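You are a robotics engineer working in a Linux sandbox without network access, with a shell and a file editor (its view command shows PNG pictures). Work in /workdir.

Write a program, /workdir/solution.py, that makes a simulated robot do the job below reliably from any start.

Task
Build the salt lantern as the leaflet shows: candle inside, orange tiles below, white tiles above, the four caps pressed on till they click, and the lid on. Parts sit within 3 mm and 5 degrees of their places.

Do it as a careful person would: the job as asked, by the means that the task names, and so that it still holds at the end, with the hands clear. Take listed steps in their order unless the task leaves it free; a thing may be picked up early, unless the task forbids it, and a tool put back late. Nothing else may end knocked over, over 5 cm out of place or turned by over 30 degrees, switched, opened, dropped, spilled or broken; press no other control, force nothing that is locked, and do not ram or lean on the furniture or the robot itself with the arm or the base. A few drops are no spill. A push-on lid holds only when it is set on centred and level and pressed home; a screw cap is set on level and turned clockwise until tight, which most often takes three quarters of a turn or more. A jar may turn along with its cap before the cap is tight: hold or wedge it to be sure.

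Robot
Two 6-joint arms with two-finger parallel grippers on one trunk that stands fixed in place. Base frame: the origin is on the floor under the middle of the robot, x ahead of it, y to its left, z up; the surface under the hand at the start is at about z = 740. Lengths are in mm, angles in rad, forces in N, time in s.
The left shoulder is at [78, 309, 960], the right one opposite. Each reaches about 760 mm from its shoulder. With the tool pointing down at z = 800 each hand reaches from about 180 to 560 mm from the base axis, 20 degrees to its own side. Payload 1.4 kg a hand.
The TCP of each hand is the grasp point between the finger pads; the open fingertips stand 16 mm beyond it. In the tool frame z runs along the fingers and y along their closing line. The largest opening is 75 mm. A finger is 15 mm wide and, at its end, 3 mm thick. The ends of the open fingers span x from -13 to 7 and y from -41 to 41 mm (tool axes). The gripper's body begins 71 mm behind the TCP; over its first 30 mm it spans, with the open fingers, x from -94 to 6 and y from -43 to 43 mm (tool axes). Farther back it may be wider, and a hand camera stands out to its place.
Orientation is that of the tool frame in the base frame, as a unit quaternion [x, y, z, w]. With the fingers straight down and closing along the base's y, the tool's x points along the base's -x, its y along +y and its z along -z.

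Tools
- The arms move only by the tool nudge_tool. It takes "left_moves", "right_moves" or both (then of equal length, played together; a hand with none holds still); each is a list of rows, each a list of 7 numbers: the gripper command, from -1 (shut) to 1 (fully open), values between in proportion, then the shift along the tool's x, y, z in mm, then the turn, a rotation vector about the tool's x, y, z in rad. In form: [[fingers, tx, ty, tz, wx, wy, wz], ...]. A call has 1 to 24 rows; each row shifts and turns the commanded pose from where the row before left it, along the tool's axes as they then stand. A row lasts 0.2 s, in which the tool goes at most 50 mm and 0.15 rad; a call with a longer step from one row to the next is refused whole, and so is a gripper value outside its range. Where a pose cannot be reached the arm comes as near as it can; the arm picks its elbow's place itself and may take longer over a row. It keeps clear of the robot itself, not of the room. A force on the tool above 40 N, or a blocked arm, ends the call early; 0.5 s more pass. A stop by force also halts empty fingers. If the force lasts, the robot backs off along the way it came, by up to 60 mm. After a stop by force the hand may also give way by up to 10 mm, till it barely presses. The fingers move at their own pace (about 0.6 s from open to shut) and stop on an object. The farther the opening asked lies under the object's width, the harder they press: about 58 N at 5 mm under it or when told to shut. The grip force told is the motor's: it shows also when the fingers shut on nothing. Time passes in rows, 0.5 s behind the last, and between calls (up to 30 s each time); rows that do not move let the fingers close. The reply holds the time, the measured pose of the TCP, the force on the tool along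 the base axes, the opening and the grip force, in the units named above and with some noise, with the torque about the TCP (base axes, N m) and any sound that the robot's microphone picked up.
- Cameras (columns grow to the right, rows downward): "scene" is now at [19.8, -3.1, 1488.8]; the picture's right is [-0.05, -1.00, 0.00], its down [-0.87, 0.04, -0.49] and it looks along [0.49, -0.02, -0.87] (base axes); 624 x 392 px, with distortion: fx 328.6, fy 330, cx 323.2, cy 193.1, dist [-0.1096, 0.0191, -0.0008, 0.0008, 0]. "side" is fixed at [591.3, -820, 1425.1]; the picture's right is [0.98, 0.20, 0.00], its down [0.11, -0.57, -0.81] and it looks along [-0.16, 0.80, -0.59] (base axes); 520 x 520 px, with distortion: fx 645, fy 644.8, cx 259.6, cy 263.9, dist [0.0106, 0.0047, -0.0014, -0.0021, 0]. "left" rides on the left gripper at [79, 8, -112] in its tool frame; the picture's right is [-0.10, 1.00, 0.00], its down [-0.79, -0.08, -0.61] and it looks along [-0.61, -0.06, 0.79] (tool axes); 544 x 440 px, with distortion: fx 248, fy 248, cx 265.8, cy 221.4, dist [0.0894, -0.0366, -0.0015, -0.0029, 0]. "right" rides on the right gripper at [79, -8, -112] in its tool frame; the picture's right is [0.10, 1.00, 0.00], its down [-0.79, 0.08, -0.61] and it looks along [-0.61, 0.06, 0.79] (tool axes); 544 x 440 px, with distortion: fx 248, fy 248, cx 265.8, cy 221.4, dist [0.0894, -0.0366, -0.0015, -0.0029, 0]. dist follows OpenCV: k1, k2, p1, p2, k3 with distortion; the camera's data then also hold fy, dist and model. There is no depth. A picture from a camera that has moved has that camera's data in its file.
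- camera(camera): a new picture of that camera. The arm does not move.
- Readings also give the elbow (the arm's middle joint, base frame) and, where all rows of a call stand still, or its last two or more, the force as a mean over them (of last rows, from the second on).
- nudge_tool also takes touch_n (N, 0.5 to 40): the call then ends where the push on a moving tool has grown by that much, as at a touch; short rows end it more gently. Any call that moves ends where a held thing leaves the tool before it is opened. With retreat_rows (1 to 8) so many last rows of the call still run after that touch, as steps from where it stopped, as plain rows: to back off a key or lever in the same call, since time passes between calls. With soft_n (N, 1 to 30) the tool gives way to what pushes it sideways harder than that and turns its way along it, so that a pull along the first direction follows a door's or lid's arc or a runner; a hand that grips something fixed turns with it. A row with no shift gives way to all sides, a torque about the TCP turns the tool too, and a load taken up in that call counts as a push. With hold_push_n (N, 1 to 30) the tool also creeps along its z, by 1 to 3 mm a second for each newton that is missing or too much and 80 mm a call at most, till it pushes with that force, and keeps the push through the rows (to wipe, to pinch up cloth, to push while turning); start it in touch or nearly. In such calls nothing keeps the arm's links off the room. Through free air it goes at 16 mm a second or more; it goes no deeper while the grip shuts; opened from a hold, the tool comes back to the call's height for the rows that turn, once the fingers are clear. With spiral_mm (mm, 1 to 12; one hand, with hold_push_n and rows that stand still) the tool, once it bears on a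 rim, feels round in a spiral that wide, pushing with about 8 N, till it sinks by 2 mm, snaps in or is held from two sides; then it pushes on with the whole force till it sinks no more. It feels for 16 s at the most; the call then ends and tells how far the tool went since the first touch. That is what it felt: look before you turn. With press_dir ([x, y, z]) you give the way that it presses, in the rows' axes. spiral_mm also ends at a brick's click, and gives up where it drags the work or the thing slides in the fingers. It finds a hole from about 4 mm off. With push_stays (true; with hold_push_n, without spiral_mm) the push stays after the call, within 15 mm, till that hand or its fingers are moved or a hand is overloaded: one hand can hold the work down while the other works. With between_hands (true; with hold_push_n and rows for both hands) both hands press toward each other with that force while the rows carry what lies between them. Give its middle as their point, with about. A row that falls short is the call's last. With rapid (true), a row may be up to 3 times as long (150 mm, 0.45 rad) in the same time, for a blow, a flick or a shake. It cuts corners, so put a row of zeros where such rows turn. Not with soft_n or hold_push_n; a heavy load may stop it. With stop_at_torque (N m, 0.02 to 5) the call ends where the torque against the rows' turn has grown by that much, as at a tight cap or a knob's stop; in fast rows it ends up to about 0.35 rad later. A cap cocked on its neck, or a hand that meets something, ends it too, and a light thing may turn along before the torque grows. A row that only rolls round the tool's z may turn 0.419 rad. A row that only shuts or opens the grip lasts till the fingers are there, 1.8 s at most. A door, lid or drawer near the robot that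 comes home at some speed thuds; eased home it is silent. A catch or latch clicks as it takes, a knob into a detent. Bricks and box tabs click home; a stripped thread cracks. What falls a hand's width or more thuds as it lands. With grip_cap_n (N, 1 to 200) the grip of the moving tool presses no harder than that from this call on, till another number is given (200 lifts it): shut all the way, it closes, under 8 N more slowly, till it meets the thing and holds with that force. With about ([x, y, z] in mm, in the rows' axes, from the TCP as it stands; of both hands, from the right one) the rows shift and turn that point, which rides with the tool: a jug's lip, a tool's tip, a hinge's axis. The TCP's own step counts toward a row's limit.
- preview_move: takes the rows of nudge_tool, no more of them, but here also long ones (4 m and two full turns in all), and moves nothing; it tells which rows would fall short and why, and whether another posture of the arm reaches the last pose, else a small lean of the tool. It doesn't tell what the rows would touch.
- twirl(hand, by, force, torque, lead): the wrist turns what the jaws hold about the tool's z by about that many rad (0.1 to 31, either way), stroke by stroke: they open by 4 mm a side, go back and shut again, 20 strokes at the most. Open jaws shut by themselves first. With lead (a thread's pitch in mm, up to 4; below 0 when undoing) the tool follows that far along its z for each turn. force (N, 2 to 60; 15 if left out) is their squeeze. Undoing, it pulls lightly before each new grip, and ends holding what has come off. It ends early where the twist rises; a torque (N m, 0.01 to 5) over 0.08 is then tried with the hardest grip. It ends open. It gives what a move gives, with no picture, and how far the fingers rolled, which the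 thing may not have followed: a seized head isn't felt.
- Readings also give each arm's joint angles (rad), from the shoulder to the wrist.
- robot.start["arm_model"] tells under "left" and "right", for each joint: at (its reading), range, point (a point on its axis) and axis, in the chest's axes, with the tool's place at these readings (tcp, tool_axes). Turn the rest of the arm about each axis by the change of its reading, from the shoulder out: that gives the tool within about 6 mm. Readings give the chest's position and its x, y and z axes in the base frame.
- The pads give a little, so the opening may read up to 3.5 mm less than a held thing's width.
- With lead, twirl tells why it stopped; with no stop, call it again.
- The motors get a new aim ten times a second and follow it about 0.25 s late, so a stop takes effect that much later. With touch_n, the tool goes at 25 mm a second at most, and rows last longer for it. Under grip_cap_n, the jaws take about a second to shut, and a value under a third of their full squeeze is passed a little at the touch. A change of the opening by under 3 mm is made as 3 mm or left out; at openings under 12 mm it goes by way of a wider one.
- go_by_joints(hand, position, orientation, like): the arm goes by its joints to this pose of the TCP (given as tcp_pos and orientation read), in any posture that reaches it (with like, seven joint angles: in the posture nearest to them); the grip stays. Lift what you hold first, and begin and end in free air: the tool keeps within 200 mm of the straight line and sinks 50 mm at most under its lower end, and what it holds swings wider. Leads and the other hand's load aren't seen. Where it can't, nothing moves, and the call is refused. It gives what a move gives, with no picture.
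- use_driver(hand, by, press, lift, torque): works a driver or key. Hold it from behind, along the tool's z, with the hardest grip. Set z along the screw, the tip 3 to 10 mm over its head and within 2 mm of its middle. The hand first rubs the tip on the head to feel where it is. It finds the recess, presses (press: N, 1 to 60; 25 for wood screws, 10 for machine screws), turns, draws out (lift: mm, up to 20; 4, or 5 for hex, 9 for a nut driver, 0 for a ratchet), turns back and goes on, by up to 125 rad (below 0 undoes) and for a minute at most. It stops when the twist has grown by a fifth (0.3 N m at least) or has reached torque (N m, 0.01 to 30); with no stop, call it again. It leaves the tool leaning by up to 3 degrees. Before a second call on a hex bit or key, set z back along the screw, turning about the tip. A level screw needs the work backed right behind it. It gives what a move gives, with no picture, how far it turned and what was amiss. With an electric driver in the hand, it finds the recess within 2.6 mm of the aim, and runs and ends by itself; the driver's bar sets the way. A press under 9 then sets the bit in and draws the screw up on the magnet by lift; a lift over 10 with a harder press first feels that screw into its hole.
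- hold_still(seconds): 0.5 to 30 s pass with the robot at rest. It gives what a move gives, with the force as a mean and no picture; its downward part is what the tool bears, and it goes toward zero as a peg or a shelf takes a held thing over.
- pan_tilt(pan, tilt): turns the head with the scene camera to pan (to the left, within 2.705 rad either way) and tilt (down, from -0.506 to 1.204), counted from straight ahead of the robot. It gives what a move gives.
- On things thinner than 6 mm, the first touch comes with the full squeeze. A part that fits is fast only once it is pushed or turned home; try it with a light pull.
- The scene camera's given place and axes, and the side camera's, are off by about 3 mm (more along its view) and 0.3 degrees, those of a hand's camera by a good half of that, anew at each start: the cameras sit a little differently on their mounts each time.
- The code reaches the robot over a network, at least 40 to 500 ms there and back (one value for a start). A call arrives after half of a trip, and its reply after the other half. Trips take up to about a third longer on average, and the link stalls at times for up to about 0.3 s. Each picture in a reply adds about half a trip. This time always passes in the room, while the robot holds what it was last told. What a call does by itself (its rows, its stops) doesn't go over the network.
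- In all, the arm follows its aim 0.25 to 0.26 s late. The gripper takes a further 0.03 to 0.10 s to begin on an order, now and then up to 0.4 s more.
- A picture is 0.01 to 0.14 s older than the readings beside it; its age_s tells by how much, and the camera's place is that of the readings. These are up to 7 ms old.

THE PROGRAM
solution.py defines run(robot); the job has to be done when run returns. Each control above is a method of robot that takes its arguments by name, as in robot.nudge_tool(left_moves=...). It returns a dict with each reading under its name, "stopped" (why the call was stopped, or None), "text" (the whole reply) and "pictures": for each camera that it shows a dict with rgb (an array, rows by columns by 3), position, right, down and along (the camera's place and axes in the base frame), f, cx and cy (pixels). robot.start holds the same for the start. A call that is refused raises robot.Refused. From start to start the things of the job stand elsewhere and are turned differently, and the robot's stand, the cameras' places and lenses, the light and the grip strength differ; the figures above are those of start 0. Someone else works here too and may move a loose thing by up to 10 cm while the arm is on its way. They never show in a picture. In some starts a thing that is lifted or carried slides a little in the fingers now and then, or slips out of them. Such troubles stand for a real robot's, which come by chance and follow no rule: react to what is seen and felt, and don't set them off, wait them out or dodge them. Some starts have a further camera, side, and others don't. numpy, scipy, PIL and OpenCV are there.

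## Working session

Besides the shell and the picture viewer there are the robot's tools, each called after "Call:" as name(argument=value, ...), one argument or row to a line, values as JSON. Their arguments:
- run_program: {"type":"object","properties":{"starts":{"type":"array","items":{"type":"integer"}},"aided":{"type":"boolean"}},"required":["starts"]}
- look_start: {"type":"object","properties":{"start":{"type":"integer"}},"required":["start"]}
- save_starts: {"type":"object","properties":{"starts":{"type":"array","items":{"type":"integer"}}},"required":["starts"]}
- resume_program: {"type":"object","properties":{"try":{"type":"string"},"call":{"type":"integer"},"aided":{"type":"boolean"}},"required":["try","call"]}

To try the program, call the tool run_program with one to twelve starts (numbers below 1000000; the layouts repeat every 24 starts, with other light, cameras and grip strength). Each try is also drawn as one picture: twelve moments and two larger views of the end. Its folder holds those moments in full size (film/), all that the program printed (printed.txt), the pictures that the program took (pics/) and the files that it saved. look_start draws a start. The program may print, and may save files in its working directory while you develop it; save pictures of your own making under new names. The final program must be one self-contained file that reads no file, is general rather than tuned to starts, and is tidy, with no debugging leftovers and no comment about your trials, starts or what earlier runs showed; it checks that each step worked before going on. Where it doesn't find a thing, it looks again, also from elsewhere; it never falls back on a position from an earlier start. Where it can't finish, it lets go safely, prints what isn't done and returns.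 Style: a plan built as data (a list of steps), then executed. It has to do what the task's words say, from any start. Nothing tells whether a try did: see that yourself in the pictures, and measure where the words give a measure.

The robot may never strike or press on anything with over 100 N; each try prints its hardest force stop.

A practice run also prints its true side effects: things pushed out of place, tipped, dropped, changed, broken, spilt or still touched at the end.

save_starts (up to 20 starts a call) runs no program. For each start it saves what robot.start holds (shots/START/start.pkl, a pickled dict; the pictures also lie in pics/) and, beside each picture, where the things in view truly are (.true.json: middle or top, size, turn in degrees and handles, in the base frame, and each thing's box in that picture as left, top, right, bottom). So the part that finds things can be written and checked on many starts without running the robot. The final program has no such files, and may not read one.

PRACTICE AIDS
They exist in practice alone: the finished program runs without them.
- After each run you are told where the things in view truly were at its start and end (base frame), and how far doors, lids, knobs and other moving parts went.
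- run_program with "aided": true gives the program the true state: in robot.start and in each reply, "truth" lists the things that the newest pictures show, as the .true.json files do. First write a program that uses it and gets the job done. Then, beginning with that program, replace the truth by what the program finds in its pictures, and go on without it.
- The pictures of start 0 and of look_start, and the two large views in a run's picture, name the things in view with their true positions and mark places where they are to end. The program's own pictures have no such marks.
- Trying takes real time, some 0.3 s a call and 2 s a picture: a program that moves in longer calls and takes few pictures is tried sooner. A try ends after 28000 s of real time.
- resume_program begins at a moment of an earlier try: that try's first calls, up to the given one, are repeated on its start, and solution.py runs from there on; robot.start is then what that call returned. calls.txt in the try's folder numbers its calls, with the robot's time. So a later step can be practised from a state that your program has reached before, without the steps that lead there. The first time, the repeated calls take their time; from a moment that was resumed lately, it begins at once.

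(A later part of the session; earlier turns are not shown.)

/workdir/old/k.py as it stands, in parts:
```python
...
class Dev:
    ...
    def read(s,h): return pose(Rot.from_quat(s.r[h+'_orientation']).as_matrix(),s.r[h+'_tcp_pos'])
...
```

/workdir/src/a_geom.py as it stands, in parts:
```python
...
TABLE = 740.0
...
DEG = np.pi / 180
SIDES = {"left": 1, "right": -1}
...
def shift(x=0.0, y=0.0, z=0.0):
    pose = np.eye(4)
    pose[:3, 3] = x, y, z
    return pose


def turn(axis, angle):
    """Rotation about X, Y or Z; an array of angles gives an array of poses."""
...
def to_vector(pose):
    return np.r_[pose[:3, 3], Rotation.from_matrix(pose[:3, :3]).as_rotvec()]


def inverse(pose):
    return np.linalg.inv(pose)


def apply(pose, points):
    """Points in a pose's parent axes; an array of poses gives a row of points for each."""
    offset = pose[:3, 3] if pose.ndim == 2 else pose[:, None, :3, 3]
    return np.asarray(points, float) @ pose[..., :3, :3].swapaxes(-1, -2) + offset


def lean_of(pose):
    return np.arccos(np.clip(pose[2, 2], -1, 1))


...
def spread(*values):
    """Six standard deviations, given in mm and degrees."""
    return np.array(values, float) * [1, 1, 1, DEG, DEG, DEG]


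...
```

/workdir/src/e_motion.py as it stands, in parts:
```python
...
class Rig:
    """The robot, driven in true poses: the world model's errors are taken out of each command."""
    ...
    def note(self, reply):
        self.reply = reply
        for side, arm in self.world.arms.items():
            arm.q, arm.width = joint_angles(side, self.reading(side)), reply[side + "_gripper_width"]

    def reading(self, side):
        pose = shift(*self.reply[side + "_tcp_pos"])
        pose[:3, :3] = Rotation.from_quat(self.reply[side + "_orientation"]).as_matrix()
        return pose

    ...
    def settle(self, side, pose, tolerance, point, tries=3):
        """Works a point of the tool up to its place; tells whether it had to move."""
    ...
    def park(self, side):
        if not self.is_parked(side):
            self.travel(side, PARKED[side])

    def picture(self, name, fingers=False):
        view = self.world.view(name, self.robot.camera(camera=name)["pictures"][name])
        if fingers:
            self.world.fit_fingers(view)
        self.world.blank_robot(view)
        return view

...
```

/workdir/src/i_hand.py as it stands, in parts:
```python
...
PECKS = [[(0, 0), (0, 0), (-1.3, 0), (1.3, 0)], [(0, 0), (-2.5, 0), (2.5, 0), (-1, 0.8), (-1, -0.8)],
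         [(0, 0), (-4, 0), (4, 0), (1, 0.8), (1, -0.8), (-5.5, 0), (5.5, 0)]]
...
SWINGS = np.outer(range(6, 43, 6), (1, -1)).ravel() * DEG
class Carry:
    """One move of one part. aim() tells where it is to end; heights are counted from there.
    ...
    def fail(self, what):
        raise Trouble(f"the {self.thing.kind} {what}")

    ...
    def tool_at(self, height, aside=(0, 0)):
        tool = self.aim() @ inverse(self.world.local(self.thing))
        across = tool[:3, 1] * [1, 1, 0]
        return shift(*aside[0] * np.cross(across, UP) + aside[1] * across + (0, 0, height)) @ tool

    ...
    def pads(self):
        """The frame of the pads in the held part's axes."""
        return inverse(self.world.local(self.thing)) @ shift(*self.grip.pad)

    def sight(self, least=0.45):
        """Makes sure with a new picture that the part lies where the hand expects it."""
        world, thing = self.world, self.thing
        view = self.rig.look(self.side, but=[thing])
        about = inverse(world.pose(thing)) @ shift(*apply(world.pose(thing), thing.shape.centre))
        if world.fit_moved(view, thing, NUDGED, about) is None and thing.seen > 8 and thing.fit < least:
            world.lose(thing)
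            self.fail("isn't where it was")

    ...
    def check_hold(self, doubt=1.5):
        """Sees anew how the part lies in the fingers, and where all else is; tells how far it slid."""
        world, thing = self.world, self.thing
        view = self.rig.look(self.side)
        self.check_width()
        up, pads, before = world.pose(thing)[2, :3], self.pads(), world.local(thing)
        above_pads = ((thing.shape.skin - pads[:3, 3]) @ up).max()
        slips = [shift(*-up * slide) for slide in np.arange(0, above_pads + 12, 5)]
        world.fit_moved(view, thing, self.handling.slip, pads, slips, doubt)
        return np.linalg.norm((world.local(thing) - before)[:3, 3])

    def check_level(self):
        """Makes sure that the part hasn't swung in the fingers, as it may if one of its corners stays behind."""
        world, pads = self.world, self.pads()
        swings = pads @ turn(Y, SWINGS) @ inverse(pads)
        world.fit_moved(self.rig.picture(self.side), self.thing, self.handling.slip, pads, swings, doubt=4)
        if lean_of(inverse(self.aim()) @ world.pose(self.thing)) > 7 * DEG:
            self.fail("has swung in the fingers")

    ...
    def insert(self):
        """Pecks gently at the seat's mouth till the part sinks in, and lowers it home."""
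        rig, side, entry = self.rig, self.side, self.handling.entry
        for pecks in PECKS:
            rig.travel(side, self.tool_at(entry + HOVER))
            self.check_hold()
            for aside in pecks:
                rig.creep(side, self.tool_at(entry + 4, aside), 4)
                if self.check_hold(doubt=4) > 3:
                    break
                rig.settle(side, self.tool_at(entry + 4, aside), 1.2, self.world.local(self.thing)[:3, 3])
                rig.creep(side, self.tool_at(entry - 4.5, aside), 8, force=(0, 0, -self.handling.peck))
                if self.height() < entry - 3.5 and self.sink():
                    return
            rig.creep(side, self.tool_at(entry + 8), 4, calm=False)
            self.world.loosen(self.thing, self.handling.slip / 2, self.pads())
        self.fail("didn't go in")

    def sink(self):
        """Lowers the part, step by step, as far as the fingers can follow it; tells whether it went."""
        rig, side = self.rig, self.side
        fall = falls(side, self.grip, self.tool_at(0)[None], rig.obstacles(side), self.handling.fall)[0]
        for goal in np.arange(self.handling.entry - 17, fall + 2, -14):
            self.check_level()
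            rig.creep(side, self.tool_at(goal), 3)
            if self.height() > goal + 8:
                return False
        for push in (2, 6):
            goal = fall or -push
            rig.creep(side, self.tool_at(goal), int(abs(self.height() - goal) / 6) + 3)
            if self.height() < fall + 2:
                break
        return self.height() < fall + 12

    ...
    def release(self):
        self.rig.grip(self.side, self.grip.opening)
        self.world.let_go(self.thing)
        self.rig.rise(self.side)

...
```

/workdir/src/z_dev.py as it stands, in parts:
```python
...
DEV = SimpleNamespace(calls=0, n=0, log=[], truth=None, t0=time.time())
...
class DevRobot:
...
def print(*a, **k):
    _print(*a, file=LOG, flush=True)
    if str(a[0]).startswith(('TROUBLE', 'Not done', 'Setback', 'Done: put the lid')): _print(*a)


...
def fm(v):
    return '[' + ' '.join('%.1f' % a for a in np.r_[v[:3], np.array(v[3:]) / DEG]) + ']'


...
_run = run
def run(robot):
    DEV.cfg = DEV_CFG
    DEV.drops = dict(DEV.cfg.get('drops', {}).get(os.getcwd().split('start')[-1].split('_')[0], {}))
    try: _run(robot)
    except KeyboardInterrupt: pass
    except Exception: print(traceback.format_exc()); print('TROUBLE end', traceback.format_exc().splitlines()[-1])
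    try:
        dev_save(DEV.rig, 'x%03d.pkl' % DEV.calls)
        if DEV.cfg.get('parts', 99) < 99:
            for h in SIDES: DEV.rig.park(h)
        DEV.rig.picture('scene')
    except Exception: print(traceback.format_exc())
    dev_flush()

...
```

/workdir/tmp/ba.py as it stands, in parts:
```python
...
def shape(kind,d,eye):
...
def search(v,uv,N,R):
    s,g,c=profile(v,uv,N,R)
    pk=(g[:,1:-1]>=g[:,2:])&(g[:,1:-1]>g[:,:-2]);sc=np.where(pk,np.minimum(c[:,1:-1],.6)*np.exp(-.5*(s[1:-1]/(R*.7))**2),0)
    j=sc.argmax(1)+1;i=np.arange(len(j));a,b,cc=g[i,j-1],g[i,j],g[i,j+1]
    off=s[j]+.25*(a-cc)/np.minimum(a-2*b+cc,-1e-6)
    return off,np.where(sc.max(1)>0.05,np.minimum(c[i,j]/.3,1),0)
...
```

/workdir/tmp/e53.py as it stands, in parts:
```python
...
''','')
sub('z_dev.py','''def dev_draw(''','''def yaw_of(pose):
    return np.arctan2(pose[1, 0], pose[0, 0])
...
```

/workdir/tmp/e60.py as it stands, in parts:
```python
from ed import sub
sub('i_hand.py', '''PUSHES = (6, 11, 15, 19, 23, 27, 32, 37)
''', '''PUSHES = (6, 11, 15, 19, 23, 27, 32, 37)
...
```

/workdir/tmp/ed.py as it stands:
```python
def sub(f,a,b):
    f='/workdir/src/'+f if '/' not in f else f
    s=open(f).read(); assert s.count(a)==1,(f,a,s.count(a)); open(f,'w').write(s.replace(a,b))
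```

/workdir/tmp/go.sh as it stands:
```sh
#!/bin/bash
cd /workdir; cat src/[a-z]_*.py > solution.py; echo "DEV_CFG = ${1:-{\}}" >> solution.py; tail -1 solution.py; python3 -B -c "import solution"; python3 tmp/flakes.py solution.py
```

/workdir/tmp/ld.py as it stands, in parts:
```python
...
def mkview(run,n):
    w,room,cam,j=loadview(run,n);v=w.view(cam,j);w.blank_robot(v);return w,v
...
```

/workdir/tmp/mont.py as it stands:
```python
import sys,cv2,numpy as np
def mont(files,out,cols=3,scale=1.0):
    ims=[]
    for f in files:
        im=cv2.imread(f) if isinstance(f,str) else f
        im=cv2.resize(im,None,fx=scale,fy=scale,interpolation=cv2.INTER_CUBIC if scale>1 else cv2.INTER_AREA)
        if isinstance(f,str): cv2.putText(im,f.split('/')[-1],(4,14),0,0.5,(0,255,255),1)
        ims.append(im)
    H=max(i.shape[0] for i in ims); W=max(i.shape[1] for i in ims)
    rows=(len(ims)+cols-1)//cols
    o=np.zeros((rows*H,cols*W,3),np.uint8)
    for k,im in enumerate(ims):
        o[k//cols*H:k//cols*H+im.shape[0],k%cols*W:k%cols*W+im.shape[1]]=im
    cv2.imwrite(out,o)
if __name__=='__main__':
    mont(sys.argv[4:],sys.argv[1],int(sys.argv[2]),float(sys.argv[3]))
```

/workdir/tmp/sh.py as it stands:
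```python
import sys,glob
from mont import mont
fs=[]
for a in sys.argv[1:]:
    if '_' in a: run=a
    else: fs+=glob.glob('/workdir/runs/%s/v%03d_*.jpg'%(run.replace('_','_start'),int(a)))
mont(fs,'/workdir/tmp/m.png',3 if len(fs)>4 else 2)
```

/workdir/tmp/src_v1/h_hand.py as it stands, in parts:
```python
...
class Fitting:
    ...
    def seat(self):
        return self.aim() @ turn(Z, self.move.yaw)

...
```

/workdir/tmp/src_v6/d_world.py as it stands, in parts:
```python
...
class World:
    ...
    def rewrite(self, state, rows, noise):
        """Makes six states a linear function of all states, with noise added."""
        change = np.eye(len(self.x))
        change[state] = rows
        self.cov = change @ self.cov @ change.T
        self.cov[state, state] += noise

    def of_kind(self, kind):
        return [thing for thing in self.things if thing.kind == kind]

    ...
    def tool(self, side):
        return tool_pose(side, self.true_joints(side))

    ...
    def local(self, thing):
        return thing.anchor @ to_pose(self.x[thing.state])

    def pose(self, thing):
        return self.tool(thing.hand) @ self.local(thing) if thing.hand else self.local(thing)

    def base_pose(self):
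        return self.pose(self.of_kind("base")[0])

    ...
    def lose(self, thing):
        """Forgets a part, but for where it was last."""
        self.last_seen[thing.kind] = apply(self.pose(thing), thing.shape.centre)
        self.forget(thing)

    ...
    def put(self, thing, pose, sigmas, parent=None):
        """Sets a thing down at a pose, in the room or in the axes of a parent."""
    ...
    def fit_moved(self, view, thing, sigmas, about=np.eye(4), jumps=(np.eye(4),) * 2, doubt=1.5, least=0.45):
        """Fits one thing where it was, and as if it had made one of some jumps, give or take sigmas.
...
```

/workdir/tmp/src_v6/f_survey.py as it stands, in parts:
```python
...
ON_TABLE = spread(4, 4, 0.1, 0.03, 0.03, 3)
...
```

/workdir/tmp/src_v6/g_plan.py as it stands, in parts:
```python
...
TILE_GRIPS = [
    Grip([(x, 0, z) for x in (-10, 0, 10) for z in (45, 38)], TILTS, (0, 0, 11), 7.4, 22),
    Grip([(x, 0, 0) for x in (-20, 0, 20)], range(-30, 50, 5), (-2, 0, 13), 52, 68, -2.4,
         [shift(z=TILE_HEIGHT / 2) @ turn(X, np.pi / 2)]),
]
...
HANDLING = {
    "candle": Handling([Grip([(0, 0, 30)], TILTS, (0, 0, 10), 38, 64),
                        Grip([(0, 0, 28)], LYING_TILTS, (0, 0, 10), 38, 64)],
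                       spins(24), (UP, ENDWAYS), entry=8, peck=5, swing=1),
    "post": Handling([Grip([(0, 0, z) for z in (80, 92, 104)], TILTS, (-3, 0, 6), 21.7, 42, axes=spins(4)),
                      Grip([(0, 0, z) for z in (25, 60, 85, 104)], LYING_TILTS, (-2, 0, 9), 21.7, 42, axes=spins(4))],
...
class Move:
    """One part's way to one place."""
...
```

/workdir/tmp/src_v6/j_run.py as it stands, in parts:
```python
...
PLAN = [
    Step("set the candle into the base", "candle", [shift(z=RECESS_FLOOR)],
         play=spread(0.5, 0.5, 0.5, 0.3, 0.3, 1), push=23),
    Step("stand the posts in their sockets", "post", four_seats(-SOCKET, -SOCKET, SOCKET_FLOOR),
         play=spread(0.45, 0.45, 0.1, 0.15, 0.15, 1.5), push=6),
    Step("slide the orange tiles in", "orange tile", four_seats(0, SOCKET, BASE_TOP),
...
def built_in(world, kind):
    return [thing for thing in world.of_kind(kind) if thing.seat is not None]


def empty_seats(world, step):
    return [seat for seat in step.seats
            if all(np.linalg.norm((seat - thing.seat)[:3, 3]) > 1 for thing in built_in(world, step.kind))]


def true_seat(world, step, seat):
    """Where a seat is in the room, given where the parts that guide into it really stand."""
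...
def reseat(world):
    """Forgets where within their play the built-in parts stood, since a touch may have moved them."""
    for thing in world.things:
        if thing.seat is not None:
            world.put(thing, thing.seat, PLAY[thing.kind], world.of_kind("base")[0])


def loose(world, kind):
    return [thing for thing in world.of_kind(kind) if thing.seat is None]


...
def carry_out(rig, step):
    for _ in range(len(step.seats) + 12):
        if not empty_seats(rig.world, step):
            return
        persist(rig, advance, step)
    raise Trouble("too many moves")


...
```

```bash
cd /workdir/tmp; cat > e61.py <<'E'
from ed import sub
sub('i_hand.py', '''        for goal in np.arange(self.handling.entry - 17, fall + 2, -14):
            self.check_level()
''', '''        for step, goal in enumerate(np.arange(self.handling.entry - 17, fall + 2, -14)):
            if step < 2:
                self.check_level()
''')
sub('z_dev.py', '''    try: _run(robot)
''', '''    try:
        if 'resume' in DEV.cfg: exec(open(DEV.cfg['resume']).read(), globals()); resumed(robot)
        else: _run(robot)
''')
E
python3 e61.py; cat >> ../src/z_dev.py <<'E'


def dev_load(robot, f):
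    st, extra, calls, n = pickle.load(open(f, 'rb')); rig = Rig.__new__(Rig); rig.__dict__.update(st)
    rig.robot = DevRobot(robot); DEV.rig = rig
    rig.note(robot.start)
    for side in SIDES:
        rig.command[side], rig.trim[side] = rig.reading(side), np.zeros(6)
        rig.opening[side] = 0 if robot.start[side + '_gripper_force'] > 5 else min(75, robot.start[side + '_gripper_width'])
    return rig


def dev_go_on(rig, steps):
    for step in steps:
        carry_out(rig, step); print('Done:', step.task)
    for side in SIDES: rig.park(side)
E
grep -n "## state" ../runs/028_start204/log.txt | head -8; grep -nE "## state|== take" ../runs/028_start211/log.txt | tail -14 | cut -c1-170; awk '$1>718 && $1<732' ../runs/027_start211/calls.txt | tr '\n' ';'
```

```text
7:## state at call 27 candle
61:## state at call 74 post
90:## state at call 100 post
119:## state at call 128 post
145:## state at call 154 post
174:## state at call 180 orange tile
230:## state at call 227 orange tile
282:## state at call 268 orange tile
576:## state at call 525 frame
583:== take frame [313.5 48.3 755.2] left tilt -8 head -164 w33 cost 16.7 pinch [-46.5 0.0 5.0] -> [520.0 380.0 745.5] tilt -0 head 90 move 15 t=931
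605:## state at call 568 frame
606:== take frame [521.0 381.5 745.5] left tilt 30 head 90 w33 cost 2.6 pinch [0.0 46.5 6.8] -> [426.8 -95.6 877.6] tilt 30 head -0 move 16 t=990
639:## state at call 597 cap
640:== take cap [280.7 -440.7 748.6] right tilt 30 head -76 w18 cost 4.8 pinch [0.0 0.0 4.5] -> [377.4 -144.9 891.6] tilt 30 head 15 move 17 t=1035
671:## state at call 628 cap
672:== take cap [548.3 -115.7 748.1] right tilt 30 head 90 w18 cost 6.7 pinch [-0.0 0.0 4.5] -> [475.6 -46.7 891.6] tilt 30 head 90 move 18 t=1091
705:## state at call 658 cap
706:== take cap [471.4 -452.9 748.3] right tilt 30 head -30 w18 cost 5.0 pinch [0.0 0.0 4.5] -> [377.9 -46.7 891.8] tilt 30 head -0 move 19 t=1144
737:## state at call 688 cap
738:== take cap [457.1 -542.5 748.4] right tilt 30 head -59 w18 cost 4.9 pinch [0.0 -0.0 4.5] -> [475.9 -144.5 891.4] tilt 30 head 75 move 20 t=1196
771:## state at call 720 lid
772:== take lid [364.4 271.0 754.5] left tilt 30 head -90 w20 cost 0.0 pinch [-0.0 -0.0 24.0] -> [427.6 -95.9 892.0] tilt 30 head -45 move 21 t=1254
719 1302.0 s camera;720 1307.8 s nudge_tool;721 1308.6 s go_by_joints;722 1313.7 s nudge_tool;723 1314.5 s go_by_joints;724 1314.7 s camera;725 1316.2 s nudge_tool;726 1317.6 s nudge_tool;727 1319.1 s nudge_tool;728 1324.2 s nudge_tool;729 1325.0 s go_by_joints;730 1325.2 s camera;731 1330.8 s nudge_tool;
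```

```bash
cd /workdir/tmp; cat > r1.py <<'E'
def resumed(robot):
    if '211' in os.getcwd().split('start')[-1]:
        rig = dev_load(robot, '/workdir/runs/028_start211/s688.pkl'); w = rig.world
        step = PLAN[-2]
        free = empty_seats(w, step)[0]
        c = min(built_in(w, 'cap'), key=lambda t: t.seat[0, 3] - t.seat[1, 3]); c.seat = free; reseat(w)
        c = loose(w, 'cap')[0]; w.put(c, shift(228, -35, TABLE), ON_TABLE); w.lose(c)
        return dev_go_on(rig, PLAN[-2:])
    rig = dev_load(robot, '/workdir/runs/028_start204/s180.pkl'); w = rig.world
    step = PLAN[2]
    near = lambda x, y: min(w.of_kind('orange tile'), key=lambda t: np.hypot(*(w.pose(t)[:2, 3] - (x, y))))
    seats = sorted(step.seats, key=lambda s: (w.base_pose() @ s)[0, 3])
    a, b = near(381, -311), near(387, -230)
    a.seat = seats[0]; reseat(w)
    grip = TILE_GRIPS[0]; tool = w.tool('right'); aim = true_seat(w, step, seats[-1])
    grasp = inverse(shift(z=109) @ aim) @ tool
    print('grasp', fm(to_vector(grasp)), 'pinch', apply(grasp, grip.pad))
    b.anchor, b.hand, w.x[b.state] = inverse(grasp), 'right', 0
    w.rewrite(b.state, np.zeros((6, len(w.x))), np.diag(spread(1.5, 1, 1.5, 1, 1, 1) ** 2))
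    move = Move(0, b, seats[-1], 'right', grip, grasp, np.eye(4))
    try:
        with Carry(rig, move, lambda: true_seat(w, step, move.target)) as carry:
            carry.lifted = True
            carry.check_hold()
            PECKS[0][0] = DEV.cfg.get('peck', (0, 0))
            carry.insert()
            carry.release()
        b.seat = move.target; reseat(w)
    except Trouble as t:
        print('Setback:', t)
    dev_go_on(rig, PLAN[2:3])
E
cd ..; tmp/go.sh "{'resume': '/workdir/tmp/r1.py', 'peck': (-2, 0)}"
```

```text
DEV_CFG = {'resume': '/workdir/tmp/r1.py', 'peck': (-2, 0)}
UNDEFINED resumed in run 2560
```

Call:
resume_program(
  try="027_start204",
  call=249,
  aided=true,
)

```text
start 204: the program ran to its end; ended at 967 s after 214 calls; force stops 0; side effects: none; picture: runs/029_start204/film.png
truly, at the start (base frame, mm): battery candle middle [274.0, 189.0, 771.0], turned -50.0 degrees; grooved post middle [523.0, 173.0, 822.0], turned 0.0 degrees; grooved post middle [523.0, 103.0, 822.0], turned 0.0 degrees; grooved post middle [593.0, 103.0, 822.0], turned -180.0 degrees; grooved post middle [593.0, 173.0, 822.0], turned -180.0 degrees; orange salt tile middle [383.0, -236.0, 777.0], turned -4.0 degrees; orange salt tile middle [500.0, -284.0, 777.0], turned -4.0 degrees; orange salt tile middle [378.0, -316.0, 777.0], turned -4.0 degrees; orange salt tile middle [495.0, -363.0, 777.0], turned -4.0 degrees; white salt tile middle [502.0, -244.0, 777.0], turned -4.0 degrees; white salt tile middle [380.0, -276.0, 777.0], turned -4.0 degrees; white salt tile middle [497.0, -324.0, 777.0], turned -4.0 degrees; white salt tile middle [375.0, -356.0, 777.0], turned -4.0 degrees; walnut top frame middle [398.0, 209.0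, 759.0], turned -104.0 degrees; brass lantern lid middle [687.0, 262.0, 755.0], turned -31.0 degrees; brass cap middle [337.0, -11.0, 748.0], turned 86.0 degrees
truly, at the end (base frame, mm): battery candle middle [480.0, -48.0, 791.0], turned -153.0 degrees; grooved post middle [433.0, -95.0, 824.0], turned 0.0 degrees; grooved post middle [433.0, 0.0, 824.0], turned -90.0 degrees; grooved post middle [527.0, 0.0, 824.0], turned 180.0 degrees; grooved post middle [527.0, -94.0, 824.0], turned 90.0 degrees; orange salt tile middle [527.0, -48.0, 793.0], turned 90.0 degrees; orange salt tile middle [479.0, -94.0, 793.0], turned 0.0 degrees; orange salt tile middle [433.0, -48.0, 794.0], turned 89.0 degrees; orange salt tile middle [481.0, 0.0, 793.0], turned 0.0 degrees; white salt tile middle [502.0, -244.0, 777.0], turned -4.0 degrees; white salt tile middle [380.0, -276.0, 777.0], turned -4.0 degrees; white salt tile middle [497.0, -324.0, 777.0], turned -4.0 degrees; white salt tile middle [375.0, -356.0, 777.0], turned -4.0 degrees; walnut top frame middle [398.0, 209.0, 759.0], turned -104.0 degrees; brass lantern lid middle [687.0, 262.0, 755.0], turned -31.0 degrees; brass cap middle [337.0, -11.0, 748.0], turned 86.0 degrees
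Setback: the orange tile has swung in the fingers
```

Call:
resume_program(
  try="027_start211",
  call=724,
  aided=true,
)

```text
start 211: the program ran to its end; ended at 1541 s after 107 calls; force stops 0; side effects: none; picture: runs/030_start211/film.png
truly, at the start (base frame, mm): battery candle middle [506.0, 298.0, 771.0], turned 45.0 degrees; grooved post middle [456.0, 97.0, 822.0], turned 1.0 degrees; grooved post middle [457.0, 27.0, 822.0], turned 1.0 degrees; grooved post middle [527.0, 29.0, 822.0], turned -179.0 degrees; grooved post middle [526.0, 99.0, 822.0], turned -179.0 degrees; orange salt tile middle [301.0, -249.0, 777.0], turned 8.0 degrees; orange salt tile middle [426.0, -271.0, 777.0], turned 8.0 degrees; orange salt tile middle [313.0, -328.0, 777.0], turned 8.0 degrees; orange salt tile middle [437.0, -351.0, 777.0], turned 8.0 degrees; white salt tile middle [420.0, -232.0, 777.0], turned 8.0 degrees; white salt tile middle [307.0, -289.0, 777.0], turned 8.0 degrees; white salt tile middle [432.0, -311.0, 777.0], turned 8.0 degrees; white salt tile middle [319.0, -368.0, 777.0], turned 8.0 degrees; walnut top frame middle [309.0, 91.0, 759.0], turned -60.0 degrees; brass lantern lid middle [368.0, 269.0, 755.0], turned 135.0 degrees; brass cap middle [461.0, -543.0, 748.0], turned 73.0 degrees
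truly, at the end (base frame, mm): battery candle middle [430.0, -97.0, 791.0], turned 89.0 degrees; grooved post middle [383.0, -145.0, 824.0], turned 0.0 degrees; grooved post middle [477.0, -144.0, 824.0], turned 90.0 degrees; grooved post middle [477.0, -50.0, 824.0], turned 180.0 degrees; grooved post middle [383.0, -50.0, 824.0], turned -90.0 degrees; orange salt tile middle [430.0, -50.0, 793.0], turned 0.0 degrees; orange salt tile middle [478.0, -97.0, 793.0], turned 90.0 degrees; orange salt tile middle [383.0, -98.0, 793.0], turned 90.0 degrees; orange salt tile middle [430.0, -144.0, 793.0], turned 0.0 degrees; white salt tile middle [477.0, -97.0, 845.0], turned 90.0 degrees; white salt tile middle [383.0, -98.0, 845.0], turned 90.0 degrees; white salt tile middle [429.0, -144.0, 845.0], turned 0.0 degrees; white salt tile middle [430.0, -50.0, 845.0], turned 0.0 degrees; walnut top frame middle [431.0, -98.0, 878.0], turned 0.0 degrees; brass lantern lid middle [430.0, -97.0, 891.0], turned -180.0 degrees; brass cap middle [381.0, -147.0, 892.0], turned 88.0 degrees
Setback: no cap can be taken where it is.
```

```bash
cd /workdir; sed -n 1,75p runs/029_start204/log.txt | cut -c1-190; echo ------; sed -n 1,50p runs/030_start211/log.txt | cut -c1-190
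```

```text
grasp [-3.7 -0.4 73.4 166.3 0.1 -67.4] pinch [-11.4   -0.52  65.52]
== take orange tile [526.0 -40.2 901.7] right tilt 44 head 91 w7 cost 0.0 pinch [-11.4 -0.5 65.5] -> [526.1 -40.1 793.0] tilt 44 head 91 move 1 t=525
    v1 right ok [ 0.68 -0.08 -3.7 ] lid0.59
      orange tile(held) steady fit 0.84/114 (3.6:1.8 s1.8) d[-1.0 -0.4 2.2 -0.0 -0.6 0.4] TRUE [-1.3 -7.8 4.8] tilt 0/0.8
    v2 right ok [ 2.18 -2.18 -2.62] 
      orange tile(held) MOVED fit 0.97/117 (5.5:0.1 s2.8) d[-1.5 0.1 3.9 0.1 0.3 -0.2] TRUE [0.0 -9.2 0.4] tilt 1/0.5 was 3.5:2.1
    c5 creep err [-0.5 -0.7 -0.3] miss [2.7 -0.5 108.7 0.0 0.0 0.0] F [0.4 -0.2 -0.2] 
    v3 right ok [-1.17  0.64  1.33] lid0.58
      orange tile(held) steady fit 0.98/102 (5.2:0.2 s0.7) d[-0.0 0.0 -0.0 0.0 -0.0 -0.0] TRUE [-0.8 -9.1 0.0] tilt 0/0.1
    c7 creep err [-1.0 -0.5 -2.4] miss [2.6 -1.2 106.6 -0.1 -0.1 0.3] F [-5.5 -1.0 -2.4] 
    c8 creep err [1.1 -0.6 -0.7] miss [2.4 1.0 108.3 0.0 0.2 -0.1] F [1.1 -0.3 0.0] 
    c9 creep err [0.5 0.6 3.0] miss [1.5 0.7 112.0 0.2 -0.1 -0.2] F [-2.7 -0.3 -1.8] 
    c10 creep err [-0.3 0.8 -0.2] miss [1.6 -0.5 100.3 -0.1 -0.3 -0.2] F [0.7 0.0 0.3] (0, 0, -1.5)
    LEVEL? v4 h 100.3
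      orange tile(held) MOVED fit 0.96/94 (4.7:0.2 s2.0) d[5.0 0.7 1.2 0.5 -5.5 -0.1] TRUE [-0.6 -9.3 0.7] tilt 6/5.8 was 2.3:2.8
    c12 creep err [0.9 2.7 7.2] miss [-3.2 1.1 95.2 0.2 0.4 0.1] F [-1.3 0.7 -0.5] 
    LEVEL? v5 h 95.2
      orange tile(held) steady fit 0.57/86 (2.2:2.4 s0.7) d[-0.0 0.0 -0.0 0.0 0.0 0.0] TRUE [-0.1 -14.4 2.9] tilt 12/0.5
    c14 creep err [1.2 4.4 9.7] miss [-5.6 2.3 83.7 0.9 1.0 0.1] F [1.3 0.4 1.1] 
    c15 creep err [0.8 1.4 2.0] miss [-1.2 0.5 111.0 -0.2 -0.1 -0.2] F [-1.4 0.0 -1.4] 
    v6 right ok [ 0.07 -0.77  0.03] 
      orange tile(held) LOST fit 0.31/105 (1.4:3.2 s0.4) d[0.0 -0.0 0.0 0.0 -0.0 0.0] TRUE [-0.0 -19.7 6.0] tilt 26/0.3 was 1.4:3.2
    c17 creep err [0.1 0.1 2.5] miss [0.1 0.0 111.5 0.0 -0.1 -0.2] F [-3.0 -1.1 -1.2] 
    c18 creep err [-0.7 -0.3 0.8] miss [0.2 -0.9 109.8 -0.1 0.0 -0.0] F [-0.5 0.7 -0.4] 
    c19 creep err [-1.2 -2.4 -8.5] miss [3.7 -2.5 92.0 -1.0 -1.1 -0.3] F [0.6 -0.1 -1.1] (0, 0, -1.5)
    LEVEL? v7 h 92.0
      orange tile(held) LOST fit 0.40/67 (2.0:2.4 s0.3) d[0.0 -0.0 0.0 0.0 -0.0 0.0] TRUE [-0.2 -18.8 5.7] tilt 27/1.6 was 2.0:2.4
    c21 creep err [-1.0 0.8 2.6] miss [-1.1 -1.2 90.6 -0.1 0.2 -0.0] F [1.3 -0.5 0.2] 
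    LEVEL? v8 h 90.6
      orange tile(held) MOVED fit 0.85/85 (3.5:0.8 s2.2) d[25.8 0.9 8.7 0.7 -28.0 0.7] TRUE [-1.1 -6.4 0.8] tilt 26/27.8 was 1.5:3.2
   give_up at call 22 the orange tile has swung in the fingers
    c23 grip 0 -> 6.3, tool moved [-0.1 0.1 -0.1]
    c24 creep err [-0.9 0.2 -2.7] miss [24.8 -1.9 111.6 -0.1 -28.1 0.6] F [-0.7 0.4 -0.9] 
    v9 right ok [ 0.21 -1.16 -0.63] lid0.59
      orange tile(held) steady fit 0.98/86 (4.1:0.2 s1.5) d[-1.0 0.0 1.1 0.0 1.7 -0.0] TRUE [-1.2 -6.7 -0.6] tilt 26/26.2
    v10 right ok [-0.39  2.35 -2.99] 
      orange tile(held) steady fit 0.88/86 (3.8:0.5 s0.8) d[-0.3 0.0 0.1 0.0 0.2 0.0] TRUE [-1.6 -5.1 -1.8] tilt 89/89.4
    c30 creep err [-0.2 0.5 -1.3] miss [3.2 -0.1 0.6 0.1 0.5 0.1] F [0.8 0.5 -1.7] 
    v11 right ok [-0.62  0.47 -0.19] ora0.56 cap0.60
      orange tile(held) steady fit 0.88/86 (3.8:0.5 s0.7) d[-0.2 0.0 0.1 0.0 0.1 -0.0] TRUE [-1.3 -5.1 -2.0] tilt 89/89.5
    c32 creep err [0.3 0.7 3.8] miss [2.1 0.4 0.7 0.1 -0.3 -0.3] F [-0.3 0.2 2.1] 
    c33 grip 22 -> 22.5, tool moved [0.0 -0.4 -0.4]
    c34 creep err [-0.5 -0.1 -2.1]  F [1.4 3.7 -0.9] 
    v12 right ok [ 0.61  0.27 -0.92] 
      orange tile steady fit 0.97/91 (3.8:0.2 s0.5) d[-0.0 0.8 -0.3 0.2 -0.0 0.0] TRUE [-2.0 -5.1 0.1] tilt 90/90.0
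    c37 grip 22 -> 22.5, tool moved [0.1 -0.1 -0.3]
    c38 creep err [-1.0 -0.5 -1.6]  F [-1.4 -2.0 0.0] 
Setback: the orange tile has swung in the fingers
## state at call 39 orange tile
== take orange tile [321.0 -99.9 779.9] right tilt -30 head -90 w7 cost 18.3 pinch [-10.0 0.0 45.0] -> [527.7 -38.1 793.0] tilt 60 head 91 move 2 t=596
    v13 right ok [-1.56 -2.34 -1.23] pos0.49
      orange tile steady fit 0.84/79 (3.3:0.9 s0.5) d[-0.0 -0.0 0.1 -0.0 0.0 -0.0] TRUE [-2.1 -5.0 0.1] tilt 90/90.0
    c45 creep err [-1.4 0.2 -0.5]  F [-0.1 0.1 0.2] 
    v14 right ok [ 0.24 -0.96 -0.47] bas0.58 cap0.43
      orange tile steady fit 0.90/99 (4.2:0.6 s1.5) d[-0.0 -0.1 -0.0 -0.0 0.0 -0.0] TRUE [-2.2 -5.1 0.1] tilt 90/90.0
    c47 creep err [0.3 0.3 -0.7]  F [0.5 0.4 -1.1] 
    v15 right ok [-0.45  0.57  0.12] cap0.56
      orange tile steady fit 0.93/100 (4.6:0.5 s0.7) d[-0.0 0.0 0.0 -0.0 0.0 -0.0] TRUE [-2.2 -5.1 0.1] tilt 90/90.0
    c49 grip 0 -> 6.9, tool moved [-0.1 0.0 -0.3]
    v16 right ok [0.16 0.09 0.37] cap0.53
      orange tile(held) steady fit 1.00/80 (4.1:0.0 s0.7) d[-0.1 0.0 0.1 0.0 -0.0 -0.2] TRUE [-2.1 -5.0 0.1] tilt 90/89.9
    c51 creep err [0.0 -0.3 -0.5] miss [31.8 -207.5 27.0 126.0 -1.0 127.2] F [1.9 0.2 -2.4] 
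    v17 right ok [ 0.12 -0.67 -0.  ] 
      orange tile(held) steady fit 1.00/81 (4.1:0.0 s0.9) d[-0.3 0.0 0.0 -0.0 0.2 -0.2] TRUE [-2.2 -4.9 0.6] tilt 90/89.4
    v18 right ok [ 0.38 -1.07  0.61] pos0.52
      orange tile(held) steady fit 0.95/81 (3.9:0.2 s0.8) d[0.0 0.0 0.0 -0.0 -0.0 0.0] TRUE [-1.7 -9.6 0.2] tilt 180/0.1
    c59 creep err [-0.4 -0.1 -0.2] miss [-0.1 -0.6 108.8 -0.2 0.1 0.0] F [-2.2 0.4 -1.7] 
    v19 right ok [-0.5   0.64 -0.26] pos0.40
      orange tile(held) steady fit 0.86/62 (3.0:0.8 s0.9) d[0.1 0.0 -0.0 -0.0 -0.0 0.0] TRUE [-1.0 -9.6 0.4] tilt 180/0.2
    c61 creep err [1.3 1.5 4.8] miss [-2.0 1.8 105.3 0.6 0.5 0.4] F [0.0 -0.4 1.4] (0, 0, -1.5)
    c62 creep err [-0.3 0.1 0.8] miss [-0.0 -0.2 109.8 0.2 -0.2 -0.0] F [2.4 -0.2 0.0] 
    v20 right ok [ 0.39 -0.75 -0.56] 
      orange tile(held) steady fit 0.95/66 (3.4:0.2 s0.9) d[0.1 0.0 0.0 0.0 -0.0 0.0] TRUE [-1.1 -9.3 -0.3] tilt 180/0.3
    c64 creep err [2.4 0.1 4.8] miss [-0.8 3.0 105.3 0.8 0.7 0.0] F [-3.0 0.3 1.2] (0, 0, -1.5)
    c65 creep err [-0.5 -0.6 -1.3] miss [2.0 -0.6 107.7 -0.0 -0.2 -0.0] F [0.8 -0.1 -1.3] 
------
## state at call 0 cap
    v1 scene ok  
   suspects v1 cap []
    v2 right ok [ 0.46 -0.21 -1.27] 
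   suspects v2 cap ['[169.4 -88.0 740.0]']
    v3 left ok [ 1.24  0.68 -1.53] bas0.54
    v4 left ok [-0.64 -0.37 -0.85] bas0.47
    v5 right ok [ 2.28  0.15 -0.72] lid0.39
   EXAMINE cap [169.4 -88.0 740.0] v3..5 seats 0 -> [169.7 -90.3 748.5] lean 0 yaw 38  TRUE brass  [211.3 -55.7 143.5] tilt 0 yaw 88.0
Setback: no cap can be taken where it is.
## state at call 21 cap
    v6 scene ok  
   suspects v6 cap []
    v7 left ok [ 1.39  0.36 -0.7 ] bas0.58
   suspects v7 cap ['[170.6 -94.2 740.0]']
    v8 left ok [ 0.45  0.12 -1.16] bas0.48
    v9 left ok [-0.67 -0.67 -0.78] bas0.50
    v10 right ok [ 0.91 -0.78 -1.95] 
   EXAMINE cap [170.6 -94.2 740.0] v8..10 seats 0 -> [174.6 -85.1 748.5] lean 0 yaw 40  TRUE brass  [206.4 -60.9 143.5] tilt 0 yaw 88.0
== take cap [174.6 -85.1 748.5] left tilt -15 head -5 w18 cost 37.7 pinch [0.0 -0.0 4.0] -> [378.5 -47.3 891.8] tilt -15 head 60 move 1 t=1413
    v11 left ok [ 4.98  0.34 -1.22] 
      cap LOST fit 0.00/0 (7.4:0.5 s4.5) d[0.0 0.0 0.0 0.0 0.0 -0.0] 
    c47 creep err [-0.9 1.2 1.0]  F [-0.7 0.2 0.8] 
    v12 left UNPLACED [ 0.19 -0.17 -0.05] 
      cap LOST fit 0.00/0 (0.6:0.7 s1.9) d[0.0 0.0 0.0 0.0 0.0 -0.0] 
    c49 creep err [0.6 -0.4 0.8]  F [-0.3 0.5 -0.2] 
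    v13 left ok [ 0.63 -0.    0.27] 
      cap LOST fit 0.00/0 (1.3:0.0 s0.5) d[0.0 0.0 0.0 0.0 0.0 -0.0] 
    c51 grip 0 -> 16.5, tool moved [-0.5 -0.3 0.1]
    v14 left ok [-0.05  0.19 -0.  ] 
      cap(held) LOST fit 0.00/0 (1.3:0.0 s0.7) d[-0.0 -0.0 0.0 0.0 0.0 0.0] 
    c53 creep err [1.4 0.7 -1.0] miss [-38.0 202.1 -129.9 -0.2 -0.1 -65.1] F [-1.3 0.6 -0.5] 
    c54 creep err [1.1 -1.7 0.6] miss [-40.6 175.8 -128.2 -0.4 0.3 -65.1] F [-1.6 2.8 0.0] 
    v15 left ok [ 1.48  0.23 -1.23] 
      cap(held) steady fit 0.90/38 (3.8:0.2 s1.5) d[-2.6 1.6 0.3 0.2 -0.1 0.9] 
    v16 left ok [ 0.01 -0.31 -0.87] 
      cap(held) MOVED fit 0.85/40 (3.4:0.5 s1.5) d[-0.2 0.2 0.8 -1.7 -2.7 -0.1]  was 2.0:2.0
    c60 creep err [0.2 -0.9 1.9] miss [-0.9 -0.3 15.9 -0.2 0.2 0.0] F [2.1 -1.4 0.1] 
    v17 left ok [ 1.1   0.82 -0.29] pos0.56
      cap(held) steady fit 0.95/40 (3.3:0.2 s1.0) d[0.1 0.0 0.2 -0.2 -0.4 -0.0] 
    c62 creep err [-0.1 -0.3 -0.2] miss [-0.3 0.0 13.8 -0.1 0.0 0.1] F [1.4 -0.7 -0.6] 
    c63 creep err [-0.5 0.1 -4.0] miss [0.2 0.6 1.5 0.2 -0.3 -0.3] F [-2.4 1.2 2.1] (0, 0, -1.5)
    c64 creep err [-0.7 -0.7 4.1] miss [-0.8 0.7 2.2 0.1 0.4 -0.1] F [0.0 0.4 0.8] 
    c65 creep err [-0.3 -1.7 7.9] miss [-1.9 0.3 2.0 0.0 0.8 -0.0] F [0.2 0.8 1.8] 
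    c66 creep err [0.0 0.3 1.2] miss [0.3 0.1 0.2 0.2 0.1 -0.2] F [-0.3 0.3 5.2] (0, 0, -6)
    c67 creep err [-0.3 0.8 -0.5] miss [0.8 0.3 -1.5 0.2 0.0 0.1] F [-0.7 -0.1 11.5] (0, 0, -11)
    c68 creep err [0.0 1.1 -1.4] miss [1.2 0.1 -2.4 0.6 -0.1 -0.0] F [-1.8 1.2 13.6] (0, 0, -15)
   !! None ['heard: snap']
    c69 creep err [-0.1 1.8 -3.0] miss [2.1 0.2 -4.1 0.2 -0.7 -0.4] F [-0.8 0.8 17.7] (0, 0, -19)
    c70 creep err [-0.9 -0.1 1.0] miss [-0.0 0.9 1.0 0.0 -0.0 -0.2] F [0.7 0.1 2.1] (0, 0, -2)
```

```bash
cd /workdir/tmp; cat > e62.py <<'E'
from ed import sub
sub('i_hand.py', '''    def sight(self, least=0.45):
''', '''    def above_pads(self):
        """How far the held part rises above the middle of the pads."""
        return ((self.thing.shape.skin - self.pads()[:3, 3]) @ self.world.pose(self.thing)[2, :3]).max()

    def sight(self, least=0.45):
''')
sub('i_hand.py', '''        up, pads, before = world.pose(thing)[2, :3], self.pads(), world.local(thing)
        above_pads = ((thing.shape.skin - pads[:3, 3]) @ up).max()
        slips = [shift(*-up * slide) for slide in np.arange(0, above_pads + 12, 5)]
        world.fit_moved(view, thing, self.handling.slip, pads, slips, doubt)
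''', '''        up, before = world.pose(thing)[2, :3], world.local(thing)
        slips = [shift(*-up * slide) for slide in np.arange(0, self.above_pads() + 12, 5)]
        world.fit_moved(view, thing, self.handling.slip, self.pads(), slips, doubt)
''')
sub('i_hand.py', '''    def check_level(self):
''', '''    def check_depth(self):
        if self.above_pads() < -4:
            self.fail("hangs by the fingertips")

    def check_level(self):
''')
sub('i_hand.py', '''        world, pads = self.world, self.pads()
        swings = pads @ turn(Y, SWINGS) @ inverse(pads)
        world.fit_moved(self.rig.picture(self.side), self.thing, self.handling.slip, pads, swings, doubt=4)
        if lean_of(inverse(self.aim()) @ world.pose(self.thing)) > 7 * DEG:
''', '''        world, thing, pivot = self.world, self.thing, self.pads()
        pivot[:3, 3] = pivot[:3, 3].clip(thing.shape.low, thing.shape.high)
        before, swings = world.local(thing), pivot @ turn(Y, SWINGS) @ inverse(pivot)
        world.fit_moved(self.rig.picture(self.side), thing, self.handling.slip, pivot, swings, doubt=2)
        if lean_of(inverse(before) @ world.local(thing)) > 4.5 * DEG:
''')
sub('i_hand.py', '''        for pecks in PECKS:
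            rig.travel''', '''        for pecks in PECKS:
            self.check_depth()
            rig.travel''')
sub('i_hand.py', '''                    break
                rig.settle(side, self.tool_at(entry + 4, aside)''', '''                    break
                self.check_depth()
                rig.settle(side, self.tool_at(entry + 4, aside)''')
E
python3 e62.py; cat > t60.py <<'E'
from ld import *
import re
for run in sys.argv[1:]:
    L=open('/workdir/runs/%s/log.txt'%run).read()
    out=[]
    for n,h,tt in re.findall(r'LEVEL\? v(\d+) h (\S+)\n.*?(?:tilt (\d+)|\n)',L):
        w,v=mkview(run,int(n)); t=next(t for t in w.things if t.hand)
        if float(h)<HANDLING[t.kind].entry-22: continue
        c=Carry.__new__(Carry); c.world=w;c.thing=t;c.side=t.hand;c.handling=HANDLING[t.kind];c.grip=c.handling.grips[0]
        c.rig=SimpleNamespace(picture=lambda s:v)
        b=w.local(t); ap=c.above_pads(); t0=time.time()
        try: c.check_level(); r='ok'
        except Trouble: r='SWUNG'
        out.append('v%s %s d%.0f est%.0f true%s fit%.2f above%.0f'%(n,r,lean_of(inverse(b)@w.local(t))/DEG,lean_of(w.pose(t))/DEG,tt,t.fit,ap))
    print(run,' | '.join(out))
E
python3 t60.py 029_start204 028_start204 028_start211
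```

```text
029_start204 v4 ok d0 est0 true6 fit0.98 above-7 | v5 ok d0 est6 true12 fit0.96 above-2 | v7 SWUNG d20 est21 true27 fit0.88 above-7 | v8 SWUNG d24 est25 true26 fit0.95 above-6 | v34 ok d0 est0 true179 fit0.93 above8 | v35 ok d0 est2 true178 fit0.90 above9 | v47 ok d0 est0 true1 fit0.97 above8 | v48 ok d0 est1 true1 fit0.85 above9 | v56 ok d0 est0 true2 fit0.97 above7 | v57 ok d0 est1 true1 fit0.95 above7
028_start204 v56 ok d0 est1 true2 fit0.95 above-2 | v57 ok d0 est0 true1 fit1.00 above-3 | v71 ok d0 est1 true2 fit0.97 above-2 | v72 ok d0 est0 true1 fit0.98 above-3 | v92 ok d0 est1 true1 fit0.95 above8 | v93 ok d0 est0 true0 fit0.92 above7 | v105 ok d0 est1 true1 fit0.98 above-2 | v106 ok d0 est0 true1 fit0.95 above-3 | v118 ok d0 est1 true2 fit0.81 above-2 | v119 ok d0 est0 true1 fit0.86 above-2 | v130 ok d0 est0 true1 fit0.90 above-1 | v131 ok d0 est0 true1 fit0.94 above-1 | v141 ok d0 est1 true2 fit0.86 above-0 | v142 ok d0 est0 true1 fit0.97 above-1 | v152 ok d0 est1 true1 fit0.87 above7 | v153 ok d0 est0 true0 fit0.96 above6 | v163 ok d0 est1 true1 fit0.98 above5
028_start211 v62 ok d0 est1 true1 fit0.93 above7 | v63 ok d0 est0 true1 fit0.97 above7 | v75 ok d0 est1 true1 fit0.75 above7 | v76 ok d0 est0 true0 fit0.83 above7 | v88 ok d0 est1 true2 fit0.94 above8 | v89 ok d0 est0 true1 fit0.96 above7 | v101 ok d0 est1 true1 fit0.92 above8 | v102 ok d0 est0 true0 fit0.96 above7 | v114 ok d0 est1 true1 fit0.86 above7 | v115 ok d0 est0 true1 fit0.83 above6 | v124 ok d0 est1 true2 fit0.79 above-2 | v125 ok d0 est0 true2 fit0.75 above-2 | v138 ok d0 est1 true1 fit0.93 above3 | v139 ok d0 est0 true1 fit0.93 above2 | v149 ok d0 est1 true1 fit0.92 above15 | v150 ok d0 est0 true1 fit0.88 above15 | v176 ok d0 est1 true1 fit0.98 above5
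```

```bash
cd /workdir/tmp; cat > t61.py <<'E'
from lib import *
import re,collections
res=collections.defaultdict(list)
for d in sorted(glob.glob('/workdir/runs/02[56]_start*')):
    L=open(d+'/log.txt').read()
    for blk in L.split('== take ')[1:]:
        kind=blk.split(' [')[0]; wd=float(re.search(r' w(\d+) ',blk).group(1))
        m=re.search(r'v(\d+) \w+ \w+ [^\n]*\n[^\n]*\(held\)[^\n]*\n(?:    c[^\n]*\n)*?[^\n]*\(0, 0, -(1.5|3|5)\)',blk)
        if not m: continue
        f=glob.glob(d+'/w%03d_*.pkl'%int(m.group(1)))
        w,_=pickle.load(open(f[0],'rb')); t=next(t for t in w.things if t.hand)
        c=Carry.__new__(Carry); c.world=w;c.thing=t;c.grip=next(g for g in HANDLING[t.kind].grips if int(g.width)==wd)
        res[kind].append(round(c.above_pads()))
for k,v in res.items(): print(k,len(v),sorted(collections.Counter(v).items()))
E
python3 t61.py; python3 sh.py 026_142 86 87 88 89; sed -n 328,341p ../runs/026_start142/log.txt | cut -c1-170
```

```text
candle 25 [(30, 1), (31, 5), (32, 9), (33, 6), (34, 3), (37, 1)]
post 97 [(26, 1), (32, 1), (44, 1), (45, 1), (46, 8), (47, 1), (54, 1), (55, 2), (56, 9), (57, 14), (58, 29), (59, 27), (60, 1), (61, 1)]
orange tile 96 [(-6, 1), (1, 1), (2, 2), (3, 2), (5, 2), (6, 17), (7, 52), (8, 19)]
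white tile 96 [(-5, 1), (-4, 1), (2, 2), (3, 1), (4, 1), (5, 1), (6, 13), (7, 48), (8, 15), (10, 1), (13, 4), (14, 6), (15, 1), (16, 1)]
frame 24 [(3, 1), (4, 3), (5, 18), (6, 2)]
cap 96 [(10, 3), (11, 8), (12, 41), (13, 37), (14, 7)]
lid 24 [(5, 7), (6, 13), (7, 4)]
    c341 creep err [-0.3 -0.3 -0.6] miss [0.4 -0.6 59.4 -0.2 -0.1 0.0] F [0.8 -0.1 -0.5] 
    c342 creep err [-0.4 0.4 0.7] miss [-0.4 -0.6 46.7 -0.1 -0.0 0.1] F [-0.6 -0.4 -0.5] 
    c343 creep err [0.3 -0.0 0.5] miss [0.0 0.3 32.5 -0.0 -0.0 -0.2] F [-0.9 0.0 -0.9] 
    c344 creep err [-0.5 1.1 0.4] miss [-1.0 -0.6 21.3 -0.0 -0.1 0.1] F [2.0 0.1 -0.8] 
    c345 grip 22 -> 21.8, tool moved [1.2 -1.4 0.1]
    c346 creep err [-1.4 -0.8 -2.0]  F [0.3 0.5 -0.6] 
    v86 right ok [-0.37  0.44 -0.5 ] 
      orange tile LOST fit 0.42/12 (0.6:0.9 s0.9) d[0.0 0.0 0.0 -0.0 -0.0 -0.0] TRUE [7.6 -0.7 0.9] tilt 0/0.1 was 0.6:0.9
   LOOK CLOSER orange tile call 348
    v87 left ok [-0.42  0.02 -2.92] 
    v88 left ok [-1.66 -1.02  0.42] 
    v89 right ok [ 0.54 -2.46  0.28] ora0.59
   EXAMINE orange tile [469.4 -146.3 793.1] v87..89 seats 1 -> [468.6 -151.8 836.3] lean 72 yaw -101  TRUE orange [8.4 4.8 -42.3] tilt 0 yaw 90.0
Setback: the orange tile doesn't sit in its place.
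```

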